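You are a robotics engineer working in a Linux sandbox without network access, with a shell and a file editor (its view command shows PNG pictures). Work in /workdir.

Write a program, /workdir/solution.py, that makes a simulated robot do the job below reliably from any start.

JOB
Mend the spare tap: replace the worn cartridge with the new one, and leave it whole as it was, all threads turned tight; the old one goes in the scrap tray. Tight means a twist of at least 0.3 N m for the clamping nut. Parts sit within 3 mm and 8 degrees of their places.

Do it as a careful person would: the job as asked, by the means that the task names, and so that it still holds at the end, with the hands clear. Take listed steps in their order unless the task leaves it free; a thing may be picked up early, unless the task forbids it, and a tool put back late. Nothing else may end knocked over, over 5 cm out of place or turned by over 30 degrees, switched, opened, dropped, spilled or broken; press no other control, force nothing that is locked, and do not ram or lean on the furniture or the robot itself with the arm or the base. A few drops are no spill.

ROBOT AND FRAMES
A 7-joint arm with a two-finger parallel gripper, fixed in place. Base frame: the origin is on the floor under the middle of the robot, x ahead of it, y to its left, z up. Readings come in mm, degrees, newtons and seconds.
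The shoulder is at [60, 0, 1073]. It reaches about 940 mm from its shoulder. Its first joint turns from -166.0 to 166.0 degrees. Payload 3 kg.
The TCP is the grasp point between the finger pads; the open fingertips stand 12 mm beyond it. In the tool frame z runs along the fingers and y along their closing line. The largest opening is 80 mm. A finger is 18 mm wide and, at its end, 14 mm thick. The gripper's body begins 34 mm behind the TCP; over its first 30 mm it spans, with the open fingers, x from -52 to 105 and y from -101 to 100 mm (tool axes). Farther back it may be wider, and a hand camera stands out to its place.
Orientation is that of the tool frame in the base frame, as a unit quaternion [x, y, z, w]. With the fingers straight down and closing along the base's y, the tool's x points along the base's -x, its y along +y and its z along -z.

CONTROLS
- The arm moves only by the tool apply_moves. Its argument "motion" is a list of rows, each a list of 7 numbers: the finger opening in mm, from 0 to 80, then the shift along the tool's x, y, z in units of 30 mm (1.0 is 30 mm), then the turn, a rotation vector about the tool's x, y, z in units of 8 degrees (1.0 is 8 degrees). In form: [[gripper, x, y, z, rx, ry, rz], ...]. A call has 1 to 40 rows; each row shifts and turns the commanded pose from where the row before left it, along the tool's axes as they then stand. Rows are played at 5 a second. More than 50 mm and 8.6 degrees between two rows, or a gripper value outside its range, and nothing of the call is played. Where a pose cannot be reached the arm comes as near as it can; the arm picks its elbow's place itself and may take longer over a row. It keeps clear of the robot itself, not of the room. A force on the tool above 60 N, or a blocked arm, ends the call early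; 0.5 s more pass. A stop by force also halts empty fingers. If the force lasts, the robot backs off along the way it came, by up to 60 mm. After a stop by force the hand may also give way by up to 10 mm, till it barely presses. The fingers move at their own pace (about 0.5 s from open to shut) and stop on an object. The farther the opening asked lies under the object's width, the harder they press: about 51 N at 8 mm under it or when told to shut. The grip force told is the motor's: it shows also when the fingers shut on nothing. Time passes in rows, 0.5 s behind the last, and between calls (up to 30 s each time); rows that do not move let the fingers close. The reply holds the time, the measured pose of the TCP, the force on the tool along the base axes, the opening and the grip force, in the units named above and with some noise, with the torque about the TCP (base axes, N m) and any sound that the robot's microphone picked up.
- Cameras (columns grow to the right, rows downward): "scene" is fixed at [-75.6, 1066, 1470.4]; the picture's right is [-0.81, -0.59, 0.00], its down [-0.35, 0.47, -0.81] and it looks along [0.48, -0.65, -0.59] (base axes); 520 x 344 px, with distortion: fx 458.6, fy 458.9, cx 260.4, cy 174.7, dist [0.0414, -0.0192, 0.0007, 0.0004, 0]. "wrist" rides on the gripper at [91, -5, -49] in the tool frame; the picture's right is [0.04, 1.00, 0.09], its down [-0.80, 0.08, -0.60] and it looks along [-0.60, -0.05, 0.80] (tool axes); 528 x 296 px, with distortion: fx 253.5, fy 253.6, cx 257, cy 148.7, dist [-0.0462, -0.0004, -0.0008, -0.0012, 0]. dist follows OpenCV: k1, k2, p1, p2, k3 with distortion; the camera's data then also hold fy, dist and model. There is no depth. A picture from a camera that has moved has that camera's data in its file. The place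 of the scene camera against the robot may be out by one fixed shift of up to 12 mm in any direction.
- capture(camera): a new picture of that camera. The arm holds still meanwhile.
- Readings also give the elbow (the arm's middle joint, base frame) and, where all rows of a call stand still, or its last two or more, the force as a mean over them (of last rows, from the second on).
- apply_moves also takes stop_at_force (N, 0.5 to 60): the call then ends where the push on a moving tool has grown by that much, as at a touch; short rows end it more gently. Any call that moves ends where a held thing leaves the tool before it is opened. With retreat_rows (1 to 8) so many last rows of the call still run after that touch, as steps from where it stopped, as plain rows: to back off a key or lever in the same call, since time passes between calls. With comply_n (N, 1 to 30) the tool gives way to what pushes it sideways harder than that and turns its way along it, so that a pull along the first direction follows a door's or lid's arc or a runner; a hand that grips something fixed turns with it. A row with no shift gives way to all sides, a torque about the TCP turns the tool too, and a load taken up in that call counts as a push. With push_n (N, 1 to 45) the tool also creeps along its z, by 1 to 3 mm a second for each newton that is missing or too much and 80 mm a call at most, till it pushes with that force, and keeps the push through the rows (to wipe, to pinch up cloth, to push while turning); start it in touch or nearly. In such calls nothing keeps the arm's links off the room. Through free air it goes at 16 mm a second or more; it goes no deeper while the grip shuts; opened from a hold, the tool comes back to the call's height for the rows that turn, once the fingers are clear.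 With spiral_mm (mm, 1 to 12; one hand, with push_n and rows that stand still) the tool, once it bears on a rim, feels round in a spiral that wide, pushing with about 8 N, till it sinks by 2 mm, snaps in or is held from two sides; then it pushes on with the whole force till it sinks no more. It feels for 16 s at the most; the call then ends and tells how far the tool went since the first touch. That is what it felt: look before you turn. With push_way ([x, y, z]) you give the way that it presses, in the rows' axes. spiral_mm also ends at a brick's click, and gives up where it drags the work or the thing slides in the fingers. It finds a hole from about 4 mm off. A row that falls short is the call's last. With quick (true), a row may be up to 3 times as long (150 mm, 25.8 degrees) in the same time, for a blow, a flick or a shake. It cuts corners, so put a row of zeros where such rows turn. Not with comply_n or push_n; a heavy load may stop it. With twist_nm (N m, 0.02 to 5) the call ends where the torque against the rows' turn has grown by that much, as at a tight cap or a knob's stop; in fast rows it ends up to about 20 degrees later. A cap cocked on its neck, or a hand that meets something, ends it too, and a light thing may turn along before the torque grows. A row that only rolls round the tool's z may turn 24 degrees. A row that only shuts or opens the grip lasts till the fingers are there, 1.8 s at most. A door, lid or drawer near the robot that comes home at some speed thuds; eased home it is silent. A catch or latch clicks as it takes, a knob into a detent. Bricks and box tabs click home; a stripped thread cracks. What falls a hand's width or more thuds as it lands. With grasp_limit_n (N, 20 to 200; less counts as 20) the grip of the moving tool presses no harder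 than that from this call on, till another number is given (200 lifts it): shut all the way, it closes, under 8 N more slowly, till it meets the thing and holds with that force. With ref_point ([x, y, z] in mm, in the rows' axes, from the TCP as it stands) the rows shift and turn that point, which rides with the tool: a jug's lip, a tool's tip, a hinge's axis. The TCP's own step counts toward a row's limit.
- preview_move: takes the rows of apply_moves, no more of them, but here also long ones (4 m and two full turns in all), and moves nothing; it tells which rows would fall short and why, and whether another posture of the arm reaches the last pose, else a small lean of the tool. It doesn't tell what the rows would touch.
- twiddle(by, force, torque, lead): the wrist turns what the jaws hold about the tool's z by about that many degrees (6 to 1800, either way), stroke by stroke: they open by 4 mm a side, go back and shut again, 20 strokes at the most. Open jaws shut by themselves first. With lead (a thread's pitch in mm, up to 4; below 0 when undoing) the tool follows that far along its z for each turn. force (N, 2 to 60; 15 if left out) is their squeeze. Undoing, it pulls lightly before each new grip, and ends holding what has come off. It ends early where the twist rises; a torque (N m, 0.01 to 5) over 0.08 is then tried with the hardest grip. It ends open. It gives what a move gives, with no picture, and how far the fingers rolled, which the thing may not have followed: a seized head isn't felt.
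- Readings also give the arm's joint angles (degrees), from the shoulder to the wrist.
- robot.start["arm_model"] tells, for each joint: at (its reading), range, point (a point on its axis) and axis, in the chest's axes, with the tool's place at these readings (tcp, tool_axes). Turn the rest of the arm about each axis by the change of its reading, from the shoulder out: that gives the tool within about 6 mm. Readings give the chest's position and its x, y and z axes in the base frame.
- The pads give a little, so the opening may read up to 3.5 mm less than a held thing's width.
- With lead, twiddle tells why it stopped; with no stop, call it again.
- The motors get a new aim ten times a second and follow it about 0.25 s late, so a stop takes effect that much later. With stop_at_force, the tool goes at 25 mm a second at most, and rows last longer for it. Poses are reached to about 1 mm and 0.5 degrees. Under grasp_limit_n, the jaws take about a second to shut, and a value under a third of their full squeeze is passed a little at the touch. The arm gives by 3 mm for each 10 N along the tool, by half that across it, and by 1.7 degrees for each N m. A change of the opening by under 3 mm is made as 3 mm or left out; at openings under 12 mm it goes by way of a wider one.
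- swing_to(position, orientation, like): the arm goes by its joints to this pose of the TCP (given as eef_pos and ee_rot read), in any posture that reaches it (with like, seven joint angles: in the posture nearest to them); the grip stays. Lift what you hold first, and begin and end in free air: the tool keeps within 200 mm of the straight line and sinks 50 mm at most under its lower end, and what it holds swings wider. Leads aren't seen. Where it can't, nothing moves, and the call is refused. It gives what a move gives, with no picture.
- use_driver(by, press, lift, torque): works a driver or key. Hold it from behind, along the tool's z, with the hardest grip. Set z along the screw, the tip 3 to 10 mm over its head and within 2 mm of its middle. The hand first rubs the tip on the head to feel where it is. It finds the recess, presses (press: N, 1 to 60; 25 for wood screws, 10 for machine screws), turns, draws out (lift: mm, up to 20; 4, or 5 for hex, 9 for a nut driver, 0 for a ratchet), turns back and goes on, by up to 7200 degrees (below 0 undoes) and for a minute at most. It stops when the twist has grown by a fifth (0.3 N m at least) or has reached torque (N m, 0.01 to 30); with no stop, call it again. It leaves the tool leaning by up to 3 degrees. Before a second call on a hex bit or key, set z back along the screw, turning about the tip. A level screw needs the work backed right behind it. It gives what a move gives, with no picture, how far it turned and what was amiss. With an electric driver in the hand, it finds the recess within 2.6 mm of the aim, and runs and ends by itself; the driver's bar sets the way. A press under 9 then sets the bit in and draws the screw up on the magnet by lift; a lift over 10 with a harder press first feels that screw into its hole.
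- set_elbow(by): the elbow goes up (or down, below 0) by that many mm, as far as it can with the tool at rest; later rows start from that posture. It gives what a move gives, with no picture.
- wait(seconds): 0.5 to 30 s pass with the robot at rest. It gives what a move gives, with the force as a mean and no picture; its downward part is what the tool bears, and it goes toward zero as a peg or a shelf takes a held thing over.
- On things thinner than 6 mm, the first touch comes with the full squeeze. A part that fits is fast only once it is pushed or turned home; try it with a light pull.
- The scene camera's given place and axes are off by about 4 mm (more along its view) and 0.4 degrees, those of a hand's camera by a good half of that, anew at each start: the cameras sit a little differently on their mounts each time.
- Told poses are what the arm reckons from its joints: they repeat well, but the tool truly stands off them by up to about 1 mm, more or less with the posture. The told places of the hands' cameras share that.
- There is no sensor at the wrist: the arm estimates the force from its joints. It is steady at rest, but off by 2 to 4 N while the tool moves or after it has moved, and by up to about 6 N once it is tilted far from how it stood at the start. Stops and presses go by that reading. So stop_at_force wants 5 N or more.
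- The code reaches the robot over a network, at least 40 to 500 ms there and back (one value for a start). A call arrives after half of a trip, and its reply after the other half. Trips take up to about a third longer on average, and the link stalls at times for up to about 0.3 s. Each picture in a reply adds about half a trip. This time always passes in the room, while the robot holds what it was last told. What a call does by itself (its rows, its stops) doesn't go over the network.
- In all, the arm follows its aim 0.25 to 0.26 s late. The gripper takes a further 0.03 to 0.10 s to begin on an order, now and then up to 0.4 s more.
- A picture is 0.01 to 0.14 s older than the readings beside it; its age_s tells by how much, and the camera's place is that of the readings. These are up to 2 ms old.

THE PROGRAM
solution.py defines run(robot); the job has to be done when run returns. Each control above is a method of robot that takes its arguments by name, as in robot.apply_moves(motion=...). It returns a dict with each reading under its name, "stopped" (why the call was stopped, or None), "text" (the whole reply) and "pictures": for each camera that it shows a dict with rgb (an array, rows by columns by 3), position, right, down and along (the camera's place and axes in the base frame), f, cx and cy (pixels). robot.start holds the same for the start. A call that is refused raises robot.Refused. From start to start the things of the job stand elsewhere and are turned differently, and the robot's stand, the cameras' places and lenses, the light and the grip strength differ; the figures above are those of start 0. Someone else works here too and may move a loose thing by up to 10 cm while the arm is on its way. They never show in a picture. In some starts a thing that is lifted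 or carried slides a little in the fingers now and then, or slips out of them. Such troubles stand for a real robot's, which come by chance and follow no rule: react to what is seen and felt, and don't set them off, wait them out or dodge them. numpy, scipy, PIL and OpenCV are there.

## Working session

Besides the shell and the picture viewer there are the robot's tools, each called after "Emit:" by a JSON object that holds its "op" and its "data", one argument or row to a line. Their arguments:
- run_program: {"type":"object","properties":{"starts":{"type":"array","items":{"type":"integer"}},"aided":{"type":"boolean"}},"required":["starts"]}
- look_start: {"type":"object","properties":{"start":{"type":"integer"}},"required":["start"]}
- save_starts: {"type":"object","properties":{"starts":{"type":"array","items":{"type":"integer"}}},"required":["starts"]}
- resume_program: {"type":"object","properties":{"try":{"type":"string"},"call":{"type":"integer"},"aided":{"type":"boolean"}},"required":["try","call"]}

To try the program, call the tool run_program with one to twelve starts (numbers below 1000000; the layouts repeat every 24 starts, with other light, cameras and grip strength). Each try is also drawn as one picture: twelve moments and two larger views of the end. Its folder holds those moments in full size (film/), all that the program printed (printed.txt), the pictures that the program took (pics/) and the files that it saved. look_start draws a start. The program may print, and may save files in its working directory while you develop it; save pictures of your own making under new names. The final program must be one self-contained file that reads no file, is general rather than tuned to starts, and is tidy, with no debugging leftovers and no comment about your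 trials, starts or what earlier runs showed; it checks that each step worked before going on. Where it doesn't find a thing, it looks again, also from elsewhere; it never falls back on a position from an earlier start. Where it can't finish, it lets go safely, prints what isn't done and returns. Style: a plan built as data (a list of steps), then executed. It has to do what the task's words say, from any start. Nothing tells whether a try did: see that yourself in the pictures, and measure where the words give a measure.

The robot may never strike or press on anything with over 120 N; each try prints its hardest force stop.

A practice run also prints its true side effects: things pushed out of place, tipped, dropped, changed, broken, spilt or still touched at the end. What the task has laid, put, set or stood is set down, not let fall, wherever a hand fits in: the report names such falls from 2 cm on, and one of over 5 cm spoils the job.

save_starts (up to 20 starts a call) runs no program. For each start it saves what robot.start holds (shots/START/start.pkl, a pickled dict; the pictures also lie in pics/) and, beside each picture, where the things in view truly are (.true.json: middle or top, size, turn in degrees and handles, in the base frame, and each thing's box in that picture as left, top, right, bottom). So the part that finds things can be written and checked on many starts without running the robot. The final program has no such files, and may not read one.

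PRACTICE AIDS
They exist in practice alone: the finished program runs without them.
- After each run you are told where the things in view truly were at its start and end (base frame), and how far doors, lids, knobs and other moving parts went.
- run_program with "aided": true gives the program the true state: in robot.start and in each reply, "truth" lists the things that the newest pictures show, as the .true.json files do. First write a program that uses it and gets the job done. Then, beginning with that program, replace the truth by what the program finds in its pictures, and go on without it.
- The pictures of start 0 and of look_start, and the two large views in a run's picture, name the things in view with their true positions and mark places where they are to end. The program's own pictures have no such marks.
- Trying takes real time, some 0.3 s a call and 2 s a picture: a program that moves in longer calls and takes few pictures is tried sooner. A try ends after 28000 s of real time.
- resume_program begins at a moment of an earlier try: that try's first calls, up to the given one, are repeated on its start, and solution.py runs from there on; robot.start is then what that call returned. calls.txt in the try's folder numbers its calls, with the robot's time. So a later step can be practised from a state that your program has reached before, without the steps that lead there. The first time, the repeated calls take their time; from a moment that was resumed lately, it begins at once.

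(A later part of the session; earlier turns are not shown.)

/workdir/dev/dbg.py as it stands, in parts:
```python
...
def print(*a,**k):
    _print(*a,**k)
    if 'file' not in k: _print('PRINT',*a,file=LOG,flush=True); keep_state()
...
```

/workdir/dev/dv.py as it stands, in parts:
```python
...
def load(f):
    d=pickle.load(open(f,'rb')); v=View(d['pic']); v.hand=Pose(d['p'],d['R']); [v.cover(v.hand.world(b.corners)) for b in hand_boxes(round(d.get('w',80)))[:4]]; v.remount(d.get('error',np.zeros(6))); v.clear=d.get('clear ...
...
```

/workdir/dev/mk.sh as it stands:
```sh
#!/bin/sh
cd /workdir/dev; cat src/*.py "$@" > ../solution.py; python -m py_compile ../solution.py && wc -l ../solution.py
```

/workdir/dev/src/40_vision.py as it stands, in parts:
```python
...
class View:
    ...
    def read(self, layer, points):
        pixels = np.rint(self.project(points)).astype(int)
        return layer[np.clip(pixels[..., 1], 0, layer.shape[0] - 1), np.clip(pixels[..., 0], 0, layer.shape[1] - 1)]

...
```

```bash
cd /workdir; grep -n capture runs/045_start48208/calls.txt | tail -24; sed -n 355,400p runs/045_start48208/calls.txt; cat dev/dbg.py
```

```text
306:306 651.6 s capture
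308:308 655.2 s capture
310:310 658.9 s capture
312:312 662.6 s capture
314:314 673.7 s capture
344:344 723.5 s capture
346:346 727.2 s capture
348:348 731.0 s capture
350:350 734.7 s capture
352:352 750.7 s capture
357:357 759.4 s capture
359:359 762.1 s capture
373:373 788.4 s capture
375:375 792.2 s capture
383:383 814.5 s capture
385:385 818.2 s capture
393:393 841.0 s capture
395:395 844.7 s capture
418:418 885.6 s capture
420:420 889.3 s capture
422:422 894.5 s capture
424:424 898.2 s capture
426:426 901.9 s capture
428:428 905.6 s capture
355 757.0 s apply_moves
356 759.2 s apply_moves
357 759.4 s capture
358 762.0 s apply_moves
359 762.1 s capture
360 765.7 s apply_moves
361 767.7 s apply_moves
362 769.6 s apply_moves
363 773.1 s apply_moves
364 774.5 s apply_moves
365 777.5 s apply_moves
366 779.0 s apply_moves
367 779.8 s apply_moves
368 780.7 s apply_moves
369 781.9 s apply_moves
370 783.4 s apply_moves
371 785.6 s apply_moves
372 788.3 s apply_moves
373 788.4 s capture
374 792.0 s apply_moves
375 792.2 s capture
376 798.0 s apply_moves
377 800.5 s apply_moves
378 801.9 s apply_moves
379 803.2 s apply_moves
380 804.7 s apply_moves
381 806.9 s apply_moves
382 814.4 s apply_moves
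383 814.5 s capture
384 818.1 s apply_moves
385 818.2 s capture
386 824.1 s apply_moves
387 826.5 s apply_moves
388 828.0 s apply_moves
389 829.4 s apply_moves
390 830.9 s apply_moves
391 833.1 s apply_moves
392 840.6 s apply_moves
393 841.0 s capture
394 844.5 s apply_moves
395 844.7 s capture
396 850.5 s apply_moves
397 853.2 s apply_moves
398 854.0 s apply_moves
399 855.5 s apply_moves
400 856.8 s apply_moves


# ---- development hooks
import pickle, time, functools, traceback
LOG=open('log.txt','w'); TRUTH={}; N=[0]; STACK=[]; KEEP=True
np.set_printoptions(precision=1,suppress=True,linewidth=200)
def log(*a): print(*a,file=LOG,flush=True)
_print=print
def print(*a,**k):
    _print(*a,**k)
    if 'file' not in k: _print('PRINT',*a,file=LOG,flush=True); keep_state()
_call=Arm.call
def _logged(self,control,**kw):
    try: return _call(self,control,**kw)
    finally:
        o=self.reply; N[0]+=1
        keys=('clock','eef_pos','ee_rot','force:','torque','width','grip_force','joint','elbow','chest','mean','stops so')
        ex=[l[:110].replace('the force on the tool changed by as much as was asked','force').split('; the comm')[0] for l in o['text'].split('\n') if not l.startswith(keys)]
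        log('    #%d'%N[0],*[f'{k[:4]}={len(v) if k=="motion" else v}' for k,v in kw.items()],'t%.0f'%o['clock'],o['eef_pos'],'h%.0f q%.0f j%.0f l%.0f'%(facing(self.pose),self.wound,o['joint angles'][2],180-self.pose.tilt),'F',np.round(self.force).astype(int).tolist(),'Tz',o['torque'][2],'w',o['width'],round(o['grip_force']),*ex)
Arm.call=_logged
NAMES={'handle':'mixer handle','dome':'dome cover','nut':'clamping nut'}
def true_pose(kind,size):
    t=TRUTH.get(NAMES.get(kind.name,kind.name))
    if not t: return None,None
    off={'handle':34.9*size,'new cartridge':1.1,'worn cartridge':1.1}.get(kind.name,0); H={'handle':35.5,'dome':24.9,'nut':13.4,'scrap tray':21/size}.get(kind.name,59.5)*size
    return Pose.upright(at_height(np.array(t['centre'])-off*toward(t['yaw']-90),(t['centre'][2]+sum(t['foot_top_z']))/3-H/2),t['yaw']-90),t['tilt']
def show(v):
    if isinstance(v,Kind): return v.name
    if isinstance(v,Pose): return '%s h%.1f t%.0f'%(v.origin,v.heading,v.tilt)
    if isinstance(v,Grasp): return 'G(%s f%.0f room %.0f)'%(show(v.hand),facing(v.hand),v.room)
    if isinstance(v,(list,tuple)): return '' if v and isinstance(v[0],View) else '('+', '.join(map(show,v[:3]))+')'
    if isinstance(v,float): return '%.2f'%v
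    return str(v)
def trace(cls,name,after=None):
    f=getattr(cls,name,None)
    if f is None: return
    @functools.wraps(f)
    def g(self,*a,**k):
        STACK.append(name); t=time.process_time()
        if cls is not Bench: log('>',name,*map(show,a))
        try: r=f(self,*a,**k)
        finally: STACK.pop()
        if r is not None or after: log('<',name,show(a[1]) if cls is Bench else '',show(r),after(self,a,r) if after else '','cpu%.0f'%(time.process_time()-t))
        return r
    setattr(cls,name,g)
    for i,s in enumerate(PLAN):
        if s[1] is f: PLAN[i]=(s[0],g,*s[2:])
def versus(w,kind,pose):
    p,t=true_pose(kind,w.bench.size)
    return '' if p is None else 'TRUE-est %s yaw %.1f tilt %s'%(p.origin-pose.origin,wrap(p.heading-pose.heading),t)
class Spy:
    def __init__(s,r): s.r=r
    def __getattr__(s,n): return getattr(s.r,n)
    def capture(s,**k):
        s.last=s.r.capture(**k); N[0]+=1; s.seen={}
        for t in s.last.pop('truth',None) or []: s.seen.setdefault(t['name'],{}).update(t)
        TRUTH.update(s.seen); return s.last
    def preview_move(s,**k):
        N[0]+=1; o=s.r.preview_move(**k); log('    #%d preview'%N[0],o['text'][:200]); return o
_picture=Worker.picture
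def picture(self):
    v=_picture(self)
    if KEEP: pickle.dump(dict(pic=self.robot.last['pictures']['wrist'],truth=self.robot.seen,p=self.arm.pose.origin,R=self.arm.pose.axes,w=self.arm.width,error=self.camera_error,clear=v.clear,tap=(self.bench.tap.origin,self.bench.tap.heading,self.bench.size),places={k.name:(p.origin,p.axes) for k,p in self.bench.places.items()},held=self.held and (self.held.name,self.grip.origin,self.grip.axes)),open('%03d_%s.pkl'%(N[0],STACK[-1] if STACK else 'x'),'wb'))
    if self.held and self.robot.seen: log('  HELD',self.held.name,versus(self,self.held,self.arm.pose@self.grip))
    return v
Worker.picture=picture
for n in 'tip_over unwind lever_astray clings point_lever pull_off nip_up offer_up take take_somehow still_there looks_bare look_round grip_mounted recover in_tray feel'.split(): trace(Fitter,n)
trace(Fitter,'locate',lambda w,a,r:versus(w,a[0],w.bench.places[a[0]])+(' key %.2f'%with_key(r,w.bench.places[NEW],w.bench.size)[0] if a[0] is NEW else ''))
trace(Fitter,'find_axis',lambda w,a,r:versus(w,DOME,w.bench.tap.shifted(UP*97*w.bench.size)))
trace(Fitter,'fit_board',lambda w,a,r:'%s %s size %.3f cam %s'%(show(w.bench.tap),versus(w,DOME,w.bench.places[DOME]),w.bench.size,w.camera_error))
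trace(Bench,'recognise')
_proud=Fitter.standing_proud
def _p(self,kind):
    r=_proud(self,kind); log('  proud %.1f'%r); return r
Fitter.standing_proud=_p

KINDS={k.name:k for k in (TAP,TRAY,HANDLE,DOME,NUT,NEW,WORN)}
import io
class Saver(pickle.Pickler):
    def persistent_id(s,o):
        if isinstance(o,Kind): return ('K',o.name)
        if isinstance(o,Pose): return ('P',o.origin.tolist(),o.axes.tolist())
class Loader(pickle.Unpickler):
    def persistent_load(s,i): return KINDS[i[1]] if i[0]=='K' else Pose(np.array(i[1]),np.array(i[2]))
RESUME=None; LAST=99; FIT=[]
def keep_state():
    f=FIT[-1]
    if f.bench: Saver(open('step%d.state'%(1000+N[0]),'wb')).dump(dict(n=N[0],b=f.bench.__dict__,f={k:v for k,v in f.__dict__.items() if k not in('robot','arm','bench')}))
_carry=carry_out
def carry_out(f,title,*a):
    global RESUME
    FIT.append(f)
    number=next((i for i,s in enumerate(PLAN) if s[0]==title),50)
    if RESUME:
        d=Loader(io.BytesIO(RESUME)).load()
        if number<d['number']: return True
        RESUME=None; f.__dict__.update(d['f']); f.bench=Bench.__new__(Bench); f.bench.leaflet=d['b']['clutter']; f.bench.__dict__.update(d['b']); f.arm.opening=d['o']; N[0]=d['n']
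    if LAST<number<50: return True
    log('==== STEP',number,title,'call',N[0])
    if f.bench: Saver(open('step%d.state'%number,'wb')).dump(dict(number=number,n=N[0],o=f.arm.opening,b=f.bench.__dict__,f={k:v for k,v in f.__dict__.items() if k not in('robot','arm','bench')}))
    return _carry(f,title,*a)
_run=run
def run(robot):
    try: _run(Spy(robot))
    except Exception: log(traceback.format_exc()); _print(traceback.format_exc()[-150:])
    log('CPU',time.process_time())
```

```bash
cd /workdir; python - <<'E'
from PIL import Image
d='runs/045_start48208/pics/'
ns=[417,419,428,430,438,440,464,466]
im=Image.new('RGB',(528*2,296*4))
for i,n in enumerate(ns): im.paste(Image.open(d+'%03d_wrist.png'%n),(528*(i%2),296*(i//2)))
im.save('dev/v_lever.png')
E
cd dev; ./mk.sh dbg.py
```

```text
1618 ../solution.py
```

View /workdir/dev/v_lever.png

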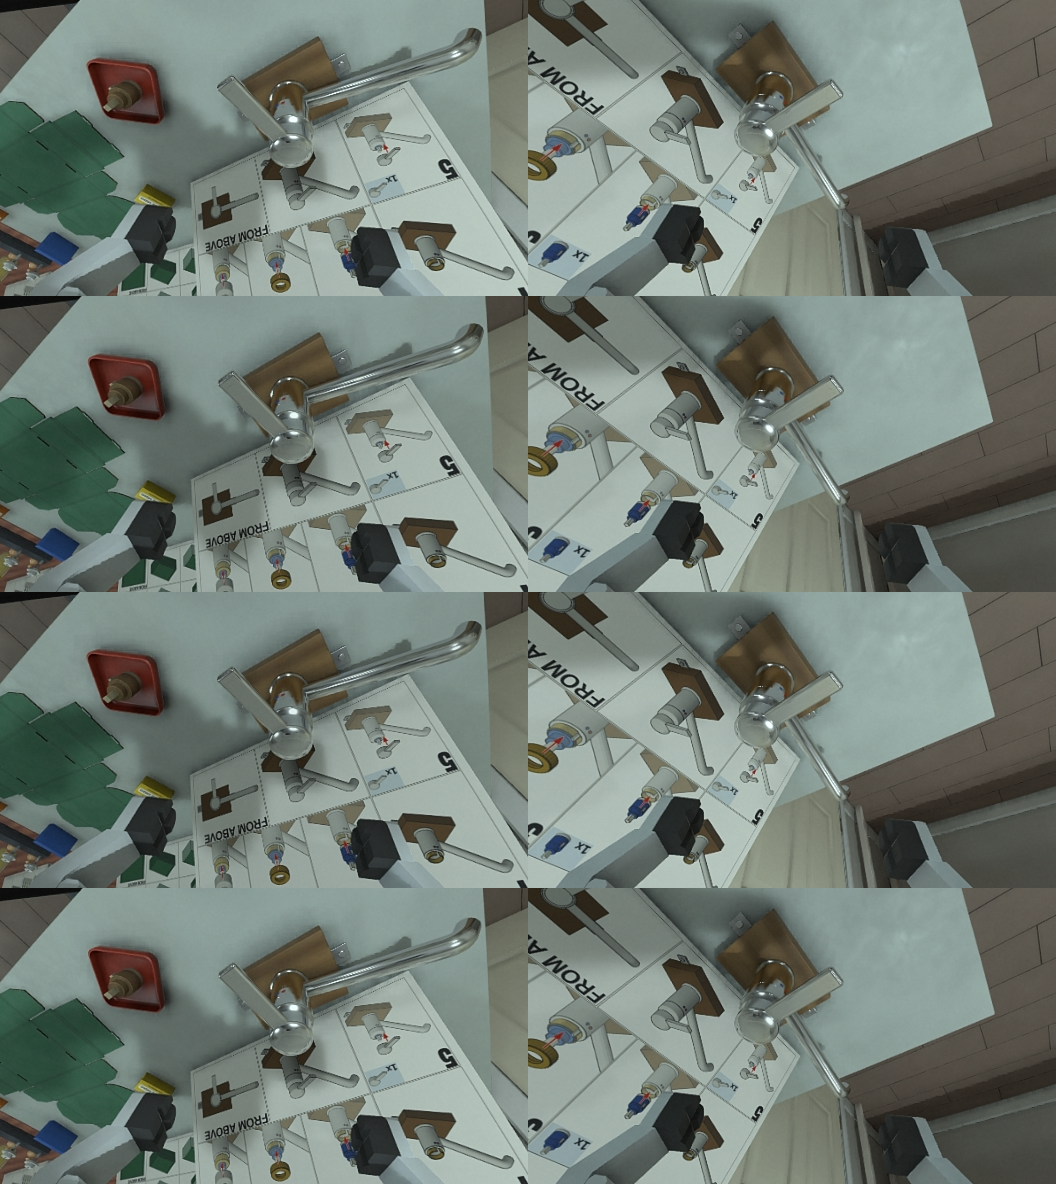

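Emit:
{"op": "run_program", "data": {
  "starts": [48208,48000],
  "aided": true
}}

```text
start 48208: the program ran to its end; ended at 848 s after 398 calls; force stops 0; side effects: none; picture: runs/046_start48208/film.png
truly, at the start (base frame, mm): new cartridge middle [453.0, 522.0, 775.0], turned -118.0 degrees; dome cover middle [600.0, 446.0, 854.0], turned -100.0 degrees; mixer handle middle [565.0, 452.0, 887.0], turned -100.0 degrees; scrap tray top [444.0, 259.0, 749.0], turned -137.0 degrees
truly, at the end (base frame, mm): dome cover middle [600.0, 446.0, 854.0], turned -99.0 degrees; mixer handle middle [565.0, 449.0, 887.0], turned -95.0 degrees; worn cartridge middle [443.0, 260.0, 779.0], turned -100.0 degrees; scrap tray top [445.0, 259.0, 749.0], turned -137.0 degrees; spare tap leaflet middle [755.0, 362.0, 878.0], turned -98.0 degrees; scrap tray middle [445.0, 259.0, 755.0], turned -137.0 degrees
truly, parts that move: green mailer left inner wall turns from 90 (shut) to 0 (open) degrees: 0 at the start, 0 to 0 on the way, 0 at the end; green mailer left wall top turns from 90 (shut) to 0 (open) degrees: 0 at the start, 0 to 0 on the way, 0 at the end; green mailer left outer wall turns from 90 (shut) to 0 (open) degrees: 0 at the start, 0 to 0 on the way, 0 at the end; green mailer left front ear turns from 90 (shut) to 0 (open) degrees: -0 at the start, -0 to -0 on the way, -0 at the end; green mailer left back ear turns from 90 (shut) to 0 (open) degrees: 0 at the start, 0 to 0 on the way, 0 at the end; green mailer left lid wing turns from 90 (shut) to 0 (open) degrees: 0 at the start, 0 to 0 on the way, 0 at the end; green mailer back wall turns from 90 (shut) to 0 (open) degrees: -0 at the start, -0 to -0 on the way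, -0 at the end; green mailer front wall turns from 90 (shut) to 0 (open) degrees: 0 at the start, 0 to 0 on the way, 0 at the end
the nut bore a twist of 0.61 N m
the tap is mended

start 48000: the program ran to its end; ended at 838 s after 406 calls; force stops 0; side effects: none; picture: runs/046_start48000/film.png
truly, at the start (base frame, mm): new cartridge middle [334.0, 485.0, 766.0], turned -143.0 degrees; dome cover middle [472.0, 559.0, 842.0], turned -86.0 degrees; mixer handle middle [438.0, 557.0, 873.0], turned -86.0 degrees; scrap tray top [502.0, 383.0, 741.0], turned -84.0 degrees; scrap tray middle [502.0, 383.0, 748.0], turned -84.0 degrees; green mailer left inner wall middle [351.0, 175.0, 739.0], turned to 0.0 degrees (shut 90.0, open 0.0); green mailer left wall top middle [358.0, 142.0, 739.0], turned to 0.0 degrees (shut 90.0, open 0.0); dish soap bar middle [547.0, 211.0, 748.0], turned -35.0 degrees; green mailer left outer wall middle [366.0, 108.0, 739.0], turned to 0.0 degrees (shut 90.0, open 0.0); green mailer left back ear middle [457.0, 121.0, 739.0], turned to 0.0 degrees (shut 90.0, open 0.0)
truly, at the end (base frame, mm): dome cover middle [472.0, 559.0, 842.0], turned -85.0 degrees; mixer handle middle [438.0, 559.0, 873.0], turned -90.0 degrees; worn cartridge middle [501.0, 383.0, 770.0], turned -86.0 degrees; scrap tray top [504.0, 384.0, 741.0], turned -84.0 degrees; spare tap leaflet middle [666.0, 531.0, 870.0], turned -82.0 degrees; scrap tray middle [504.0, 384.0, 748.0], turned -84.0 degrees
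truly, parts that move: green mailer left inner wall turns from 90 (shut) to 0 (open) degrees: 0 at the start, 0 to 0 on the way, 0 at the end; green mailer left wall top turns from 90 (shut) to 0 (open) degrees: 0 at the start, 0 to 0 on the way, 0 at the end; green mailer left outer wall turns from 90 (shut) to 0 (open) degrees: 0 at the start, 0 to 0 on the way, 0 at the end; green mailer left back ear turns from 90 (shut) to 0 (open) degrees: 0 at the start, 0 to 0 on the way, 0 at the end; green mailer left front ear turns from 90 (shut) to 0 (open) degrees: -0 at the start, -0 to -0 on the way, -0 at the end; green mailer left lid wing turns from 90 (shut) to 0 (open) degrees: 0 at the start, 0 to 0 on the way, 0 at the end; green mailer back wall turns from 90 (shut) to 0 (open) degrees: -0 at the start, -0 to -0 on the way, -0 at the end; green mailer lid turns from 90 (shut) to 0 (open) degrees: -0 at the start, -0 to -0 on the way, -0 at the end
the nut bore a twist of 0.61 N m
the tap is mended
```

```bash
cd /workdir; for s in 48208 48000; do echo == $s; grep -E "^< (fit_board|find_axis)|^< locate" runs/046_start$s/log.txt | cut -c1-200; awk '/==== STEP 9/,/==== STEP 10/' runs/046_start$s/log.txt | cut -c1-170; done
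```

```text
== 48208
< fit_board  None [600.1 446.2 746.9] h170.2 t0 TRUE-est [-0.1 -0.2 -2. ] yaw -0.2 tilt 0 size 1.003 cam [ 1.4 -0.5 -0.4  0.1 -0.  -0.1] cpu0
< fit_board  None [600.2 446.3 745.2] h170.2 t0 TRUE-est [-0.2 -0.3 -0.4] yaw -0.2 tilt 0 size 1.004 cam [ 1.6 -2.   0.8 -0.  -0.  -0.1] cpu0
< find_axis  None TRUE-est [-0.8  0.8 -0.8] yaw -0.2 tilt 0 cpu0
< locate   TRUE-est [0.1 0.6 0.8] yaw -89.6 tilt 0 cpu1
< locate   TRUE-est [0.3 0.3 0.7] yaw -179.5 tilt 0 cpu1
< locate   TRUE-est [ 0.4  0.5 -0.4] yaw 3.3 tilt 0 key 0.83 cpu4
< locate   TRUE-est [-0.3  0.3 -0.1] yaw -39.2 tilt 0 cpu2
< locate   TRUE-est [ 0.4  0.1 -0.2] yaw -0.2 tilt 0 cpu3
< locate   TRUE-est [-0.3  0.4 -0.2] yaw 1.6 tilt 0 cpu8
< locate   TRUE-est [0.4 0.5 0.7] yaw -179.5 tilt 0 cpu1
==== STEP 9 press the handle on call 306
> offer_up handle
> locate handle
    #307 moti=10 t639 [468.5, 401.1, 889.7] h136 q-132 j-4 l0 F [-1, 0, 1] Tz -0.05 w 80.0 0
    #309 moti=14 t643 [457.4, 383.0, 887.8] h224 q-48 j10 l0 F [0, -1, 1] Tz -0.1 w 80.0 0
    #311 moti=14 t646 [476.1, 373.0, 887.2] h-48 q38 j23 l0 F [-2, 0, 0] Tz -0.11 w 80.0 0
    #313 moti=14 t650 [487.0, 390.6, 888.5] h40 q119 j35 l0 F [-1, -1, 2] Tz -0.13 w 80.0 0
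< recognise handle (0.51, [470.9 387.1 745.4] h62.4 t0)  cpu8
< locate   TRUE-est [-0.3  0.4 -0.2] yaw 1.6 tilt 0 cpu8
> take handle G([470.9 387.1 760.4] h-157.6 t180 f202 room 29) G([470.9 387.1 760.4] h-67.6 t180 f-68 room 16)
    #315 moti=32 t665 [471.3, 387.0, 825.4] h202 q-68 j4 l0 F [-1, 1, -1] Tz -0.13 w 59.0 0
> still_there handle
< still_there  True  cpu0
    #317 moti=13 stop=12.0 t669 [471.0, 386.3, 760.2] h202 q-69 j3 l0 F [-1, 1, 1] Tz -0.23 w 59.0 0
    #318 moti=3 t670 [470.9, 386.4, 760.4] h202 q-69 j3 l0 F [-1, 1, 1] Tz -0.23 w 41.8 56
    #319 moti=3 t672 [470.9, 386.5, 760.4] h202 q-69 j3 l0 F [-1, 1, 0] Tz -0.23 w 57.8 0
    #320 moti=8 t674 [471.0, 386.5, 825.5] h202 q-68 j4 l0 F [0, 0, 0] Tz -0.03 w 57.8 0
> clings handle
< clings  False  cpu0
    #322 moti=17 t678 [470.8, 386.4, 824.7] h-68 q12 j19 l0 F [-1, 0, 0] Tz -0.18 w 57.8 0
> still_there handle
< still_there  True  cpu0
    #324 moti=13 stop=12.0 t682 [470.5, 387.0, 761.8] h-67 q9 j15 l0 F [-2, 0, 1] Tz -0.03 w 57.8 0
    #325 moti=3 t684 [470.5, 386.9, 761.6] h-67 q10 j16 l0 F [-2, 1, 1] Tz -0.07 w 41.9 56
    #326 moti=6 t686 [471.3, 387.2, 825.1] h-67 q13 j20 l0 F [-1, 0, 0] Tz -0.07 w 41.9 56
< take  True  cpu0
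    #327 moti=21 t690 [599.7, 444.1, 925.4] h40 q121 j35 l1 F [-1, 0, -1] Tz 0.03 w 41.9 56
    #328 moti=5 stop=12.0 t692 [600.3, 445.5, 905.8] h41 q121 j34 l0 F [-1, -1, 0] Tz 0.05 w 41.9 56
    #329 moti=1 t693 [600.6, 444.8, 904.8] h41 q121 j34 l0 F [-1, 0, 0] Tz 0.01 w 41.9 57
    #330 moti=14 stop=7.0 t695 [600.9, 445.6, 898.5] h41 q121 j34 l0 F [-1, 0, -1] Tz -0.02 w 41.9 56 stopped in row 6: force
    #331 moti=11 stop=7.0 t696 [601.0, 445.4, 897.6] h41 q121 j34 l0 F [1, 2, -2] Tz -0.06 w 41.9 56 stopped in row 4: force
  proud 12.1
    #332 moti=2 push=10.0 spir=3.0 t702 [600.9, 446.0, 885.7] h40 q121 j34 l0 F [1, 2, 6] Tz 0.03 w 41.9 56 the tool went since the first touch: [0.0, 0.5, -1.0] heard: s
    #333 moti=6 push=2.0 t703 [600.9, 446.0, 885.7] h40 q121 j34 l0 F [0, -1, 1] Tz 0.04 w 41.9 56
  proud 0.2
    #334 moti=1 t704 [600.9, 446.0, 885.7] h40 q121 j34 l0 F [-2, -2, 8] Tz 0.02 w 41.9 56
    #335 moti=1 t705 [600.9, 446.0, 885.7] h40 q121 j34 l0 F [-4, -4, 14] Tz 0.03 w 41.9 56
    #336 moti=3 t706 [600.9, 446.0, 885.7] h40 q121 j34 l0 F [-1, 0, 1] Tz 0.02 w 41.9 56
    #337 moti=3 t708 [601.0, 445.9, 884.6] h40 q121 j34 l0 F [-1, 0, 1] Tz 0.01 w 57.9 0
    #338 moti=8 t710 [601.3, 446.3, 951.5] h40 q122 j36 l0 F [-1, 0, 0] Tz -0.19 w 57.9 0
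> point_lever
> lever_astray
    #339 moti=40 t719 [555.8, 463.2, 1012.9] h135 q-133 j-0 l0 F [-1, 0, -1] Tz -0.18 w 79.8 0
    #340 moti=1 t720 [555.9, 463.1, 1012.8] h135 q-133 j-0 l0 F [-1, 0, -1] Tz -0.19 w 79.8 0
    #342 moti=14 t724 [546.0, 452.9, 1011.6] h220 q-51 j12 l0 F [-1, 1, 0] Tz -0.04 w 79.8 0
< lever_astray  5.21  cpu0
> grip_mounted handle 180.00
    #344 moti=24 t730 [600.3, 445.9, 930.0] h-10 q75 j27 l0 F [-2, 0, 1] Tz -0.08 w 58.9 0
    #345 moti=10 stop=12.0 t732 [600.7, 444.1, 884.7] h-10 q74 j26 l0 F [-2, 1, 1] Tz 0.01 w 58.9 0
    #346 moti=1 t733 [600.8, 443.9, 884.7] h-10 q74 j26 l0 F [-2, 1, 1] Tz 0.0 w 58.9 0
    #347 moti=1 t734 [601.3, 445.0, 884.5] h-10 q74 j26 l0 F [-2, 0, 1] Tz -0.05 w 58.9 0
    #348 moti=3 t735 [601.4, 445.3, 884.5] h-10 q74 j26 l0 F [0, 1, 1] Tz -0.01 w 41.3 56
< grip_mounted  [ 0.1  0.4 -0. ]  cpu0
    #349 moti=11 twis=0.4 t737 [601.3, 445.3, 884.5] h-10 q74 j25 l0 F [-2, 0, 1] Tz 0.01 w 41.3 56 stopped in row 4: the torque grew by the amount asked
    #350 moti=3 t738 [601.3, 445.3, 884.5] h-10 q74 j25 l0 F [-1, 0, 1] Tz 0.0 w 57.3 0
    #351 moti=8 t740 [600.9, 445.5, 950.1] h-10 q75 j27 l0 F [-1, 0, 0] Tz -0.08 w 57.3 0
> lever_astray
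    #352 moti=34 t748 [555.6, 463.1, 1012.1] h135 q-132 j-1 l0 F [-2, 0, 0] Tz -0.2 w 80.0 0
    #354 moti=14 t752 [545.0, 452.4, 1012.0] h220 q-51 j11 l0 F [-2, 1, 0] Tz 0.0 w 80.0 0
< lever_astray  4.58  cpu0
> grip_mounted handle 180.00
    #356 moti=24 t758 [601.3, 445.1, 929.8] h-10 q76 j26 l0 F [-1, 2, 1] Tz 0.02 w 59.0 0
    #357 moti=10 stop=12.0 t760 [600.6, 445.5, 884.2] h-10 q74 j24 l0 F [-1, 1, 1] Tz 0.06 w 59.0 0
    #358 moti=3 t762 [600.7, 445.6, 884.4] h-10 q74 j24 l0 F [-1, 1, 1] Tz 0.05 w 41.3 56
< grip_mounted  [0.1 0.4 0. ]  cpu0
    #359 moti=10 twis=0.4 t763 [600.7, 445.6, 884.4] h-10 q74 j24 l0 F [-2, 1, 1] Tz 0.09 w 41.3 56 stopped in row 3: the torque grew by the amount asked
    #360 moti=3 t765 [600.7, 445.6, 884.4] h-10 q74 j24 l0 F [-1, 1, 1] Tz 0.01 w 57.3 0
    #361 moti=8 t767 [600.6, 445.8, 949.7] h-10 q76 j26 l0 F [-2, 0, 0] Tz -0.15 w 57.3 0
> lever_astray
    #362 moti=34 t774 [555.1, 463.1, 1012.2] h135 q-132 j-2 l0 F [0, 1, 0] Tz -0.04 w 80.0 0
    #364 moti=14 t778 [545.5, 453.1, 1012.7] h220 q-51 j10 l0 F [0, 1, 1] Tz -0.09 w 80.0 0
< lever_astray  4.90  cpu0
> grip_mounted handle 180.00
    #366 moti=24 t784 [601.9, 445.1, 929.5] h-10 q76 j25 l0 F [-2, 1, 0] Tz -0.22 w 59.0 0
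    #367 moti=10 stop=12.0 t787 [600.0, 445.0, 883.6] h-10 q75 j24 l0 F [-1, 1, 0] Tz -0.08 w 59.0 0
    #368 moti=3 t788 [600.8, 445.5, 884.7] h-10 q75 j24 l0 F [-1, 1, 2] Tz -0.14 w 41.4 56
< grip_mounted  [ 0.   0.2 -0. ]  cpu0
    #369 moti=10 twis=0.4 t789 [600.8, 445.4, 884.7] h-10 q75 j24 l0 F [-1, 1, 1] Tz -0.07 w 41.3 55 stopped in row 3: the torque grew by the amount asked
    #370 moti=3 t791 [600.8, 445.4, 884.7] h-10 q75 j24 l0 F [-1, 1, 0] Tz -0.05 w 57.3 0
    #371 moti=8 t793 [600.6, 446.0, 949.8] h-10 q76 j26 l0 F [-1, 1, -1] Tz -0.34 w 57.3 0
> feel handle 46.00
    #372 moti=27 t800 [600.7, 445.3, 932.2] h170 q-93 j-3 l0 F [0, 0, 1] Tz -0.21 w 0.0 43
    #373 moti=19 stop=7.0 t804 [600.7, 445.6, 905.5] h170 q-93 j-3 l0 F [-2, 0, 1] Tz -0.11 w 0.0 44 stopped in row 17: force
    #374 moti=5 stop=7.0 t805 [600.7, 445.6, 905.5] h170 q-93 j-3 l0 F [-2, 0, 1] Tz -0.1 w 0.0 43 stopped in row 4: force
    #375 moti=1 t806 [600.6, 445.6, 905.5] h170 q-93 j-3 l0 F [-4, -2, 7] Tz -0.09 w 0.0 42
    #376 moti=1 t807 [600.6, 445.6, 905.4] h170 q-93 j-3 l0 F [-5, -3, 12] Tz -0.09 w 0.0 43
    #377 moti=1 t808 [600.6, 445.6, 905.4] h170 q-93 j-3 l0 F [-5, -4, 19] Tz -0.08 w 0.0 43
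    #378 moti=1 t808 [600.6, 445.6, 905.4] h170 q-93 j-3 l0 F [-6, -3, 23] Tz -0.1 w 0.0 44
    #379 moti=1 t809 [600.6, 445.6, 905.4] h170 q-93 j-3 l0 F [-6, -4, 30] Tz -0.07 w 0.0 43
    #380 moti=1 t810 [600.6, 445.6, 905.4] h170 q-93 j-3 l0 F [-5, -3, 34] Tz -0.06 w 0.0 43
    #381 moti=1 t811 [600.6, 445.6, 905.4] h170 q-93 j-3 l0 F [-6, -3, 39] Tz -0.08 w 0.0 42
    #382 moti=1 t812 [600.6, 445.6, 905.4] h170 q-93 j-3 l0 F [-6, -3, 44] Tz -0.12 w 0.0 43
    #383 moti=1 t813 [600.6, 445.6, 905.4] h170 q-93 j-3 l0 F [-8, -5, 50] Tz -0.11 w 0.0 43
    #384 moti=3 t814 [600.6, 445.6, 905.5] h170 q-93 j-3 l0 F [-2, 0, 0] Tz -0.08 w 0.0 43
    #385 moti=2 t815 [600.1, 445.5, 935.0] h170 q-93 j-3 l0 F [-2, 0, 0] Tz -0.18 w 0.0 43
< feel  0.20  cpu0
> lever_astray
    #386 moti=10 t818 [555.3, 463.3, 1012.0] h135 q-131 j-7 l0 F [-1, 0, -1] Tz -0.13 w 80.0 0
    #388 moti=14 t821 [545.6, 452.4, 1013.0] h220 q-49 j6 l0 F [-1, 1, -1] Tz -0.12 w 80.0 0
< lever_astray  4.43  cpu0
==== STEP 10 see that the worn cartridge is still in the tray call 389
== 48000
< fit_board  None [472.3 559.6 737.6] h-176.3 t0 TRUE-est [-0.3 -0.6 -0.3] yaw 0.3 tilt 0 size 0.960 cam [ 1.7  2.   1.7  0.  -0.1 -0.1] cpu0
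< fit_board  None [472.3 559.6 737.6] h-176.4 t0 TRUE-est [-0.3 -0.6 -0.4] yaw 0.4 tilt 0 size 0.961 cam [ 1.9  2.4  1.6  0.1 -0.1 -0.1] cpu0
< find_axis  None TRUE-est [-0.5  0.3 -0.8] yaw 0.4 tilt 0 cpu0
< locate   TRUE-est [-0.1 -0.1 -0.4] yaw -0.0 tilt 0 cpu1
< locate   TRUE-est [ 0.3 -0.1 -0.4] yaw -0.1 tilt 0 cpu1
< locate   TRUE-est [-0.6 -0.8 -0.4] yaw -0.3 tilt 0 key 0.88 cpu4
< locate   TRUE-est [-0.7 -0.6 -0.4] yaw 109.3 tilt 0 cpu2
< locate   TRUE-est [ 0.3 -0.8 -0.7] yaw 0.5 tilt 0 cpu2
< locate   TRUE-est [-0.5 -0.4 -0.5] yaw -0.2 tilt 0 cpu7
< locate   TRUE-est [ 0.5 -0.1 -0.3] yaw -0.1 tilt 0 cpu1
==== STEP 9 press the handle on call 319
> offer_up handle
> locate handle
    #320 moti=10 t647 [354.1, 588.0, 873.2] h156 q-134 j4 l0 F [-1, 0, 0] Tz -0.01 w 79.8 0
    #322 moti=14 t650 [345.4, 575.0, 872.3] h244 q-55 j20 l0 F [-2, 0, 0] Tz -0.13 w 79.8 0
    #324 moti=14 t654 [359.4, 565.7, 872.9] h-28 q27 j36 l0 F [-1, 0, 1] Tz -0.09 w 79.8 0
    #326 moti=14 t658 [367.7, 579.2, 872.8] h60 q108 j49 l0 F [0, 0, 0] Tz -0.31 w 79.8 0
< recognise handle (0.53, [356.5 577.7 737.8] h-130.8 t0)  cpu7
< locate   TRUE-est [-0.5 -0.4 -0.5] yaw -0.2 tilt 0 cpu7
> take handle G([356.5 577.7 752.2] h179.2 t180 f179 room 30) G([356.5 577.7 752.2] h-140.8 t180 f219 room 24)
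    #328 moti=37 t674 [356.7, 577.7, 816.8] h179 q-113 j7 l0 F [-1, 0, 1] Tz 0.09 w 56.8 0
> still_there handle
< still_there  True  cpu0
    #330 moti=13 stop=12.0 t677 [357.2, 577.5, 751.9] h179 q-113 j6 l0 F [-1, 1, 1] Tz 0.25 w 56.8 0
    #331 moti=3 t678 [357.1, 578.3, 752.2] h179 q-114 j6 l0 F [-1, 0, 1] Tz 0.12 w 39.8 62
    #332 moti=3 t680 [357.2, 578.3, 752.2] h179 q-114 j6 l0 F [-1, 1, 2] Tz 0.13 w 55.9 0
    #333 moti=8 t682 [356.1, 578.7, 816.9] h179 q-113 j6 l0 F [-1, 0, 0] Tz -0.35 w 55.9 0
> clings handle
< clings  False  cpu0
    #335 moti=8 t685 [356.5, 577.5, 817.7] h219 q-78 j14 l0 F [-2, 0, 1] Tz -0.3 w 55.9 0
> still_there handle
< still_there  True  cpu0
    #337 moti=14 stop=12.0 t688 [356.4, 577.8, 751.8] h219 q-78 j12 l0 F [-2, 0, 2] Tz 0.17 w 55.9 0
    #338 moti=3 t690 [356.5, 577.5, 752.0] h219 q-78 j12 l0 F [-2, 1, 2] Tz 0.06 w 39.3 62
    #339 moti=6 t692 [356.9, 577.6, 816.9] h219 q-77 j14 l0 F [0, 0, -1] Tz -0.19 w 39.3 62
< take  True  cpu0
    #340 moti=13 t695 [472.0, 558.1, 910.0] h174 q-108 j7 l0 F [-1, 0, 1] Tz -0.1 w 39.3 62
    #341 moti=5 stop=12.0 t697 [471.6, 557.9, 890.0] h174 q-108 j7 l0 F [-2, 0, 1] Tz -0.12 w 39.3 62
    #342 moti=14 stop=7.0 t700 [471.9, 559.0, 871.2] h174 q-108 j6 l0 F [-3, 1, 0] Tz 0.06 w 39.3 62 heard: snap stopped in row 13: force
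    #343 moti=4 stop=7.0 t701 [471.9, 559.0, 871.1] h174 q-108 j6 l0 F [-4, 3, 1] Tz 0.04 w 39.3 62 stopped in row 4: force
  proud 0.3
  proud 0.3
    #344 moti=1 t702 [471.9, 559.0, 871.1] h174 q-108 j6 l0 F [-5, 1, 6] Tz 0.04 w 39.3 62
    #345 moti=1 t703 [471.8, 559.0, 871.0] h174 q-108 j6 l0 F [-4, 1, 13] Tz 0.04 w 39.3 62
    #346 moti=3 t704 [471.8, 559.0, 871.0] h174 q-108 j6 l0 F [-1, 6, 0] Tz 0.02 w 39.3 62
    #347 moti=3 t706 [471.8, 559.0, 871.0] h174 q-108 j6 l0 F [-3, 0, 0] Tz 0.02 w 55.4 0
    #348 moti=8 t708 [471.4, 557.5, 936.1] h174 q-108 j7 l0 F [-2, 0, 1] Tz -0.16 w 55.4 0
> point_lever
> lever_astray
    #349 moti=9 t711 [430.6, 564.1, 997.8] h148 q-134 j4 l0 F [-1, 0, 0] Tz 0.02 w 80.0 0
    #351 moti=14 t715 [418.9, 558.7, 996.8] h234 q-54 j17 l0 F [-2, 0, 0] Tz 0.0 w 80.0 0
< lever_astray  -4.29  cpu0
> grip_mounted handle 180.00
    #353 moti=24 t720 [473.4, 559.2, 916.9] h4 q71 j34 l0 F [-2, 1, 1] Tz 0.04 w 57.0 0
    #354 moti=10 stop=12.0 t723 [472.1, 558.5, 870.7] h4 q70 j32 l0 F [-2, -1, -1] Tz -0.02 w 57.0 0
    #355 moti=3 t725 [472.1, 559.0, 870.9] h4 q70 j32 l0 F [-2, 2, 0] Tz 0.04 w 39.6 62
< grip_mounted  [-0.1  0.8  0. ]  cpu0
    #356 moti=9 twis=0.4 t726 [472.1, 559.0, 870.9] h4 q70 j32 l0 F [-2, 1, 0] Tz 0.05 w 39.6 62 stopped in row 3: the torque grew by the amount asked
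    #357 moti=3 t728 [472.1, 559.0, 870.9] h4 q70 j32 l0 F [-3, 0, 0] Tz -0.01 w 55.7 0
    #358 moti=8 t730 [472.1, 558.4, 936.2] h4 q71 j35 l0 F [-1, 0, 0] Tz -0.23 w 55.7 0
> lever_astray
    #359 moti=34 t737 [430.1, 564.4, 997.0] h149 q-134 j5 l0 F [-1, 1, 1] Tz -0.15 w 79.6 0
    #361 moti=14 t741 [419.8, 558.0, 997.0] h234 q-54 j18 l0 F [-2, 0, 0] Tz 0.02 w 79.6 0
< lever_astray  -4.27  cpu0
> grip_mounted handle 180.00
    #363 moti=24 t747 [472.4, 558.9, 916.2] h4 q71 j34 l0 F [-1, 0, 2] Tz -0.05 w 56.6 0
    #364 moti=10 stop=12.0 t750 [472.1, 558.9, 870.8] h4 q69 j32 l0 F [-1, 2, 0] Tz 0.02 w 56.6 0
    #365 moti=3 t751 [472.3, 558.9, 871.0] h4 q70 j32 l0 F [-1, 1, 0] Tz 0.05 w 39.6 62
< grip_mounted  [-0.   0.2  0. ]  cpu0
    #366 moti=9 twis=0.4 t752 [472.3, 558.9, 871.1] h4 q70 j32 l0 F [0, 1, 0] Tz 0.05 w 39.6 61 stopped in row 4: the torque grew by the amount asked
    #367 moti=3 t754 [472.3, 558.9, 871.1] h4 q70 j32 l0 F [-1, 1, 0] Tz -0.05 w 55.4 0
    #368 moti=8 t756 [472.3, 558.8, 937.2] h4 q72 j35 l0 F [-2, 0, 0] Tz -0.21 w 55.4 0
> lever_astray
    #369 moti=33 t763 [430.0, 563.9, 996.6] h148 q-135 j5 l0 F [-1, 0, 1] Tz -0.08 w 80.0 0
    #371 moti=14 t767 [419.5, 558.5, 996.8] h234 q-54 j18 l0 F [-1, 0, 1] Tz -0.19 w 80.0 0
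< lever_astray  -4.44  cpu0
> grip_mounted handle 180.00
    #373 moti=24 t773 [472.4, 559.1, 916.8] h4 q70 j34 l0 F [-1, 1, 1] Tz -0.03 w 57.0 0
    #374 moti=10 stop=12.0 t776 [472.4, 559.1, 870.5] h4 q69 j32 l0 F [-2, 0, 1] Tz 0.05 w 57.0 0
    #375 moti=3 t778 [472.8, 559.0, 870.8] h4 q70 j33 l0 F [-2, 0, 1] Tz -0.08 w 39.8 62
< grip_mounted  [-0.   0.3 -0. ]  cpu0
    #376 moti=9 twis=0.4 t779 [472.8, 559.0, 870.8] h4 q70 j33 l0 F [-2, 0, 0] Tz -0.12 w 39.8 61 stopped in row 4: the torque grew by the amount asked
    #377 moti=3 t780 [472.8, 559.0, 870.8] h4 q70 j33 l0 F [-1, 0, 0] Tz -0.09 w 55.7 0
    #378 moti=8 t783 [472.6, 559.2, 936.2] h4 q71 j35 l0 F [-1, 0, 0] Tz -0.16 w 55.7 0
> feel handle 46.00
    #379 moti=27 t789 [473.2, 559.7, 918.0] h184 q-97 j5 l0 F [-1, 1, 0] Tz 0.12 w 0.0 46
    #380 moti=1 t790 [472.8, 558.3, 917.9] h184 q-97 j5 l0 F [0, 1, 1] Tz 0.03 w 0.0 46
    #381 moti=19 stop=7.0 t794 [472.7, 558.4, 891.8] h184 q-97 j5 l0 F [-2, 2, 1] Tz 0.05 w 0.0 46 stopped in row 17: force
    #382 moti=6 stop=7.0 t795 [472.6, 558.4, 891.8] h184 q-97 j5 l0 F [-2, 1, 1] Tz 0.01 w 0.0 46 stopped in row 4: force
    #383 moti=1 t796 [472.7, 558.4, 891.7] h184 q-97 j5 l0 F [-3, -1, 8] Tz 0.02 w 0.0 47
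    #384 moti=1 t797 [472.7, 558.5, 891.7] h184 q-97 j5 l0 F [-4, -4, 13] Tz 0.0 w 0.0 46
    #385 moti=1 t798 [472.7, 558.5, 891.7] h184 q-97 j5 l0 F [-3, -3, 18] Tz 0.01 w 0.0 46
    #386 moti=1 t799 [472.6, 558.4, 891.7] h184 q-97 j5 l1 F [-3, -2, 24] Tz 0.02 w 0.0 46
    #387 moti=1 t800 [472.6, 558.5, 891.7] h184 q-97 j5 l0 F [-5, -4, 29] Tz 0.05 w 0.0 46
    #388 moti=1 t800 [472.6, 558.4, 891.7] h184 q-97 j5 l1 F [-4, -4, 36] Tz 0.03 w 0.0 46
    #389 moti=1 t801 [472.6, 558.4, 891.7] h184 q-97 j5 l0 F [-3, -2, 40] Tz 0.0 w 0.0 46
    #390 moti=1 t802 [472.6, 558.4, 891.6] h184 q-97 j5 l0 F [-5, -4, 47] Tz 0.0 w 0.0 46
    #391 moti=1 t803 [472.7, 558.4, 891.6] h184 q-97 j5 l0 F [-5, -4, 54] Tz 0.0 w 0.0 47
    #392 moti=3 t804 [472.7, 558.5, 891.7] h184 q-97 j5 l0 F [0, 0, 3] Tz 0.01 w 0.0 46
    #393 moti=2 t805 [472.3, 558.2, 920.9] h184 q-97 j5 l0 F [-1, 1, 0] Tz -0.22 w 0.0 46
< feel  0.10  cpu0
> lever_astray
    #394 moti=10 t808 [429.9, 564.0, 997.5] h149 q-134 j2 l0 F [-2, 0, 2] Tz -0.1 w 79.8 0
    #396 moti=14 t812 [420.1, 558.7, 998.0] h233 q-53 j15 l0 F [0, 0, 0] Tz 0.13 w 79.8 0
< lever_astray  -4.42  cpu0
==== STEP 10 see that the worn cartridge is still in the tray call 397
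```

```bash
cd /workdir; python - <<'E'
import pickle,glob,os
for d in sorted(glob.glob('runs/046*')+glob.glob('runs/041*')+glob.glob('runs/038*')):
    print(d)
    log=open(d+'/log.txt').read()
    import re
    m=re.search(r'STEP 9 .* call (\d+)',log)
    if not m: continue
    n0=int(m.group(1))
    out=[]
    for f in sorted(glob.glob(d+'/*.pkl')):
        n=int(os.path.basename(f).split('_')[0])
        if n<n0: continue
        t=pickle.load(open(f,'rb'))['truth'].get('mixer handle')
        out.append('%s:%s'%(os.path.basename(f)[:-4][:9],t and (t['yaw'])))
    print('  ',' '.join(out))
E
sed -n 1,200p dev/src/35_things.py | grep -n -A12 "^HANDLE\|^class Kind"; grep -n -A8 "def spun\|def upright" dev/src/10_head.py
```

```text
runs/038_start1
   341_locat:132.0 343_locat:132.0 345_locat:132.0 347_locat:132.0 349_still:132.0 355_still:132.0 370_point:-82.0 372_point:-82.0
runs/038_start17
   348_locat:112.0 350_locat:112.0 352_locat:112.0 354_locat:112.0 356_still:112.0 362_still:112.0 371_locat:126.0 373_locat:126.0 375_locat:126.0 377_locat:126.0 379_still:126.0 386_still:126.0 406_point:-99.0 408_point:-99.0
runs/038_start4
runs/038_start6
   391_locat:119.0 393_locat:119.0 395_locat:119.0 397_locat:119.0 399_still:119.0 405_still:119.0 424_point:-88.0 426_point:-88.0
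runs/041_start24088
   430_locat:-127.0 432_locat:-127.0 434_locat:-127.0 436_locat:-127.0 438_still:-127.0 443_take:-123.0 445_still:-123.0 460_point:-96.0 462_point:-96.0 484_locat:-99.0 486_locat:-99.0 488_locat:-99.0 490_locat:-99.0
runs/041_start24113
   348_locat:-145.0 350_locat:-145.0 352_locat:-145.0 354_locat:-145.0 359_still:-145.0 364_take:-141.0 366_still:-141.0 380_looks:-79.0 386_offer:-79.0 388_locat:-79.0 390_locat:-79.0 392_locat:-79.0 394_locat:-79.0 396_still:-79.0 401_take:-82.0 403_still:-82.0 422_point:-104.0 424_point:-104.0 446_locat:-98.0 448_locat:-98.0 450_locat:-98.0 452_locat:-98.0
runs/046_start48000
   321_locat:-41.0 323_locat:-41.0 325_locat:-41.0 327_locat:-41.0 329_still:-41.0 334_cling:-44.0 336_still:-44.0 350_lever:-90.0 352_lever:-90.0 360_lever:-90.0 362_lever:-90.0 370_lever:-90.0 372_lever:-90.0 395_lever:-90.0 397_lever:-90.0 399_locat:-90.0 401_locat:-90.0 403_locat:-90.0 405_locat:-90.0
runs/046_start48208
   308_locat:154.0 310_locat:154.0 312_locat:154.0 314_locat:154.0 316_still:154.0 321_cling:154.0 323_still:154.0 341_lever:-95.0 343_lever:-95.0 353_lever:-95.0 355_lever:-95.0 363_lever:-95.0 365_lever:-95.0 387_lever:-95.0 389_lever:-95.0 391_locat:-95.0 393_locat:-95.0 395_locat:-95.0 397_locat:-95.0
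15:class Kind:
16-    """What a thing looks like, how it is held and where it sits on the tap."""
17-    name: str
18-    shape: Shape
19-    patch: tuple            # a ring (radius, height) on which its colour shows
20-    tint: tuple = None      # log(red / green) and log(blue / green) against white; None for chrome
21-    period: float = 360.0   # the turn after which it looks the same; 0 if it is round
22-    sure: float = 0.38      # the least match at which it counts as seen
23-    rests: tuple = ()       # its other ways of lying, as the directions in its frame that point up
24-    steady: float = 45.0    # the tilt from which it is sure to settle on its foot
25-    holds: tuple = ()       # it is fitted by the first
26-    top: tuple = None       # (opening, height): how and where the fingertips bear on it from above
27-    entry: float = 0.0      # how far over its seat it comes free of the tap
--
52:HANDLE = Kind(
53-    "handle", Shape([(21.2, 0.0), (21.5, 10.0), (20.3, 20.2), (16.0, 22.0), (8.0, 23.5)],
54-                    rims=[(21.2, 0.0), (20.3, 20.2)], boxes=[LEVER_BOX], edge_gap=8.0),
55-    (12.0, 15.0), sure=0.33, rests=((0.11, 0.0, -0.99), (-0.15, 0.99, 0.0), (-0.15, -0.99, 0.0)),
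56-    holds=(Hold((0.0, 0.0, 15.0), 42.6), Hold((0.0, 0.0, 1.0), 42.4, LYING),
57-           Hold((42.0, 0.0, 21.3), 17.5, STANDING, (1.0, 0.0, 0.22)),
58-           Hold((42.0, 0.0, 21.3), 6.0, LYING, (1.0, 0.0, 0.22))),
59-    top=(0.0, 24.0), entry=14.5, snug=10.0)
60-DOME = Kind(
61-    "dome", Shape([(24.0, 0.0), (24.15, 18.8), (20.0, 22.0), (13.5, 24.9)],
62-                  [(22.5, 0.0), (22.5, 17.5), (12.0, 23.4), (12.0, 24.9)],
63-                  [(24.0, 0.0), (24.15, 18.8), (12.0, 23.6), (12.35, 24.5)]),
64-    (18.0, 15.0), period=0.0, rests=(OVERTURNED, ON_ITS_SIDE),
79:    def upright(origin, heading=0.0):
80-        return Pose(np.asarray(origin, float), turn(UP * heading))
81-
82-    @property
83-    def heading(self):
84-        return heading_of(self.axes[:, 0])
85-
86-    @property
87-    def tilt(self):
--
99:    def spun(self, angle):
100-        return Pose(self.origin, self.axes @ turn(UP * angle))
101-
102-    def __matmul__(self, other):
103-        return Pose(self.world(other.origin), self.axes @ other.axes)
104-
105-    def inverse(self):
106-        return Pose(-self.origin @ self.axes, self.axes.T)
```

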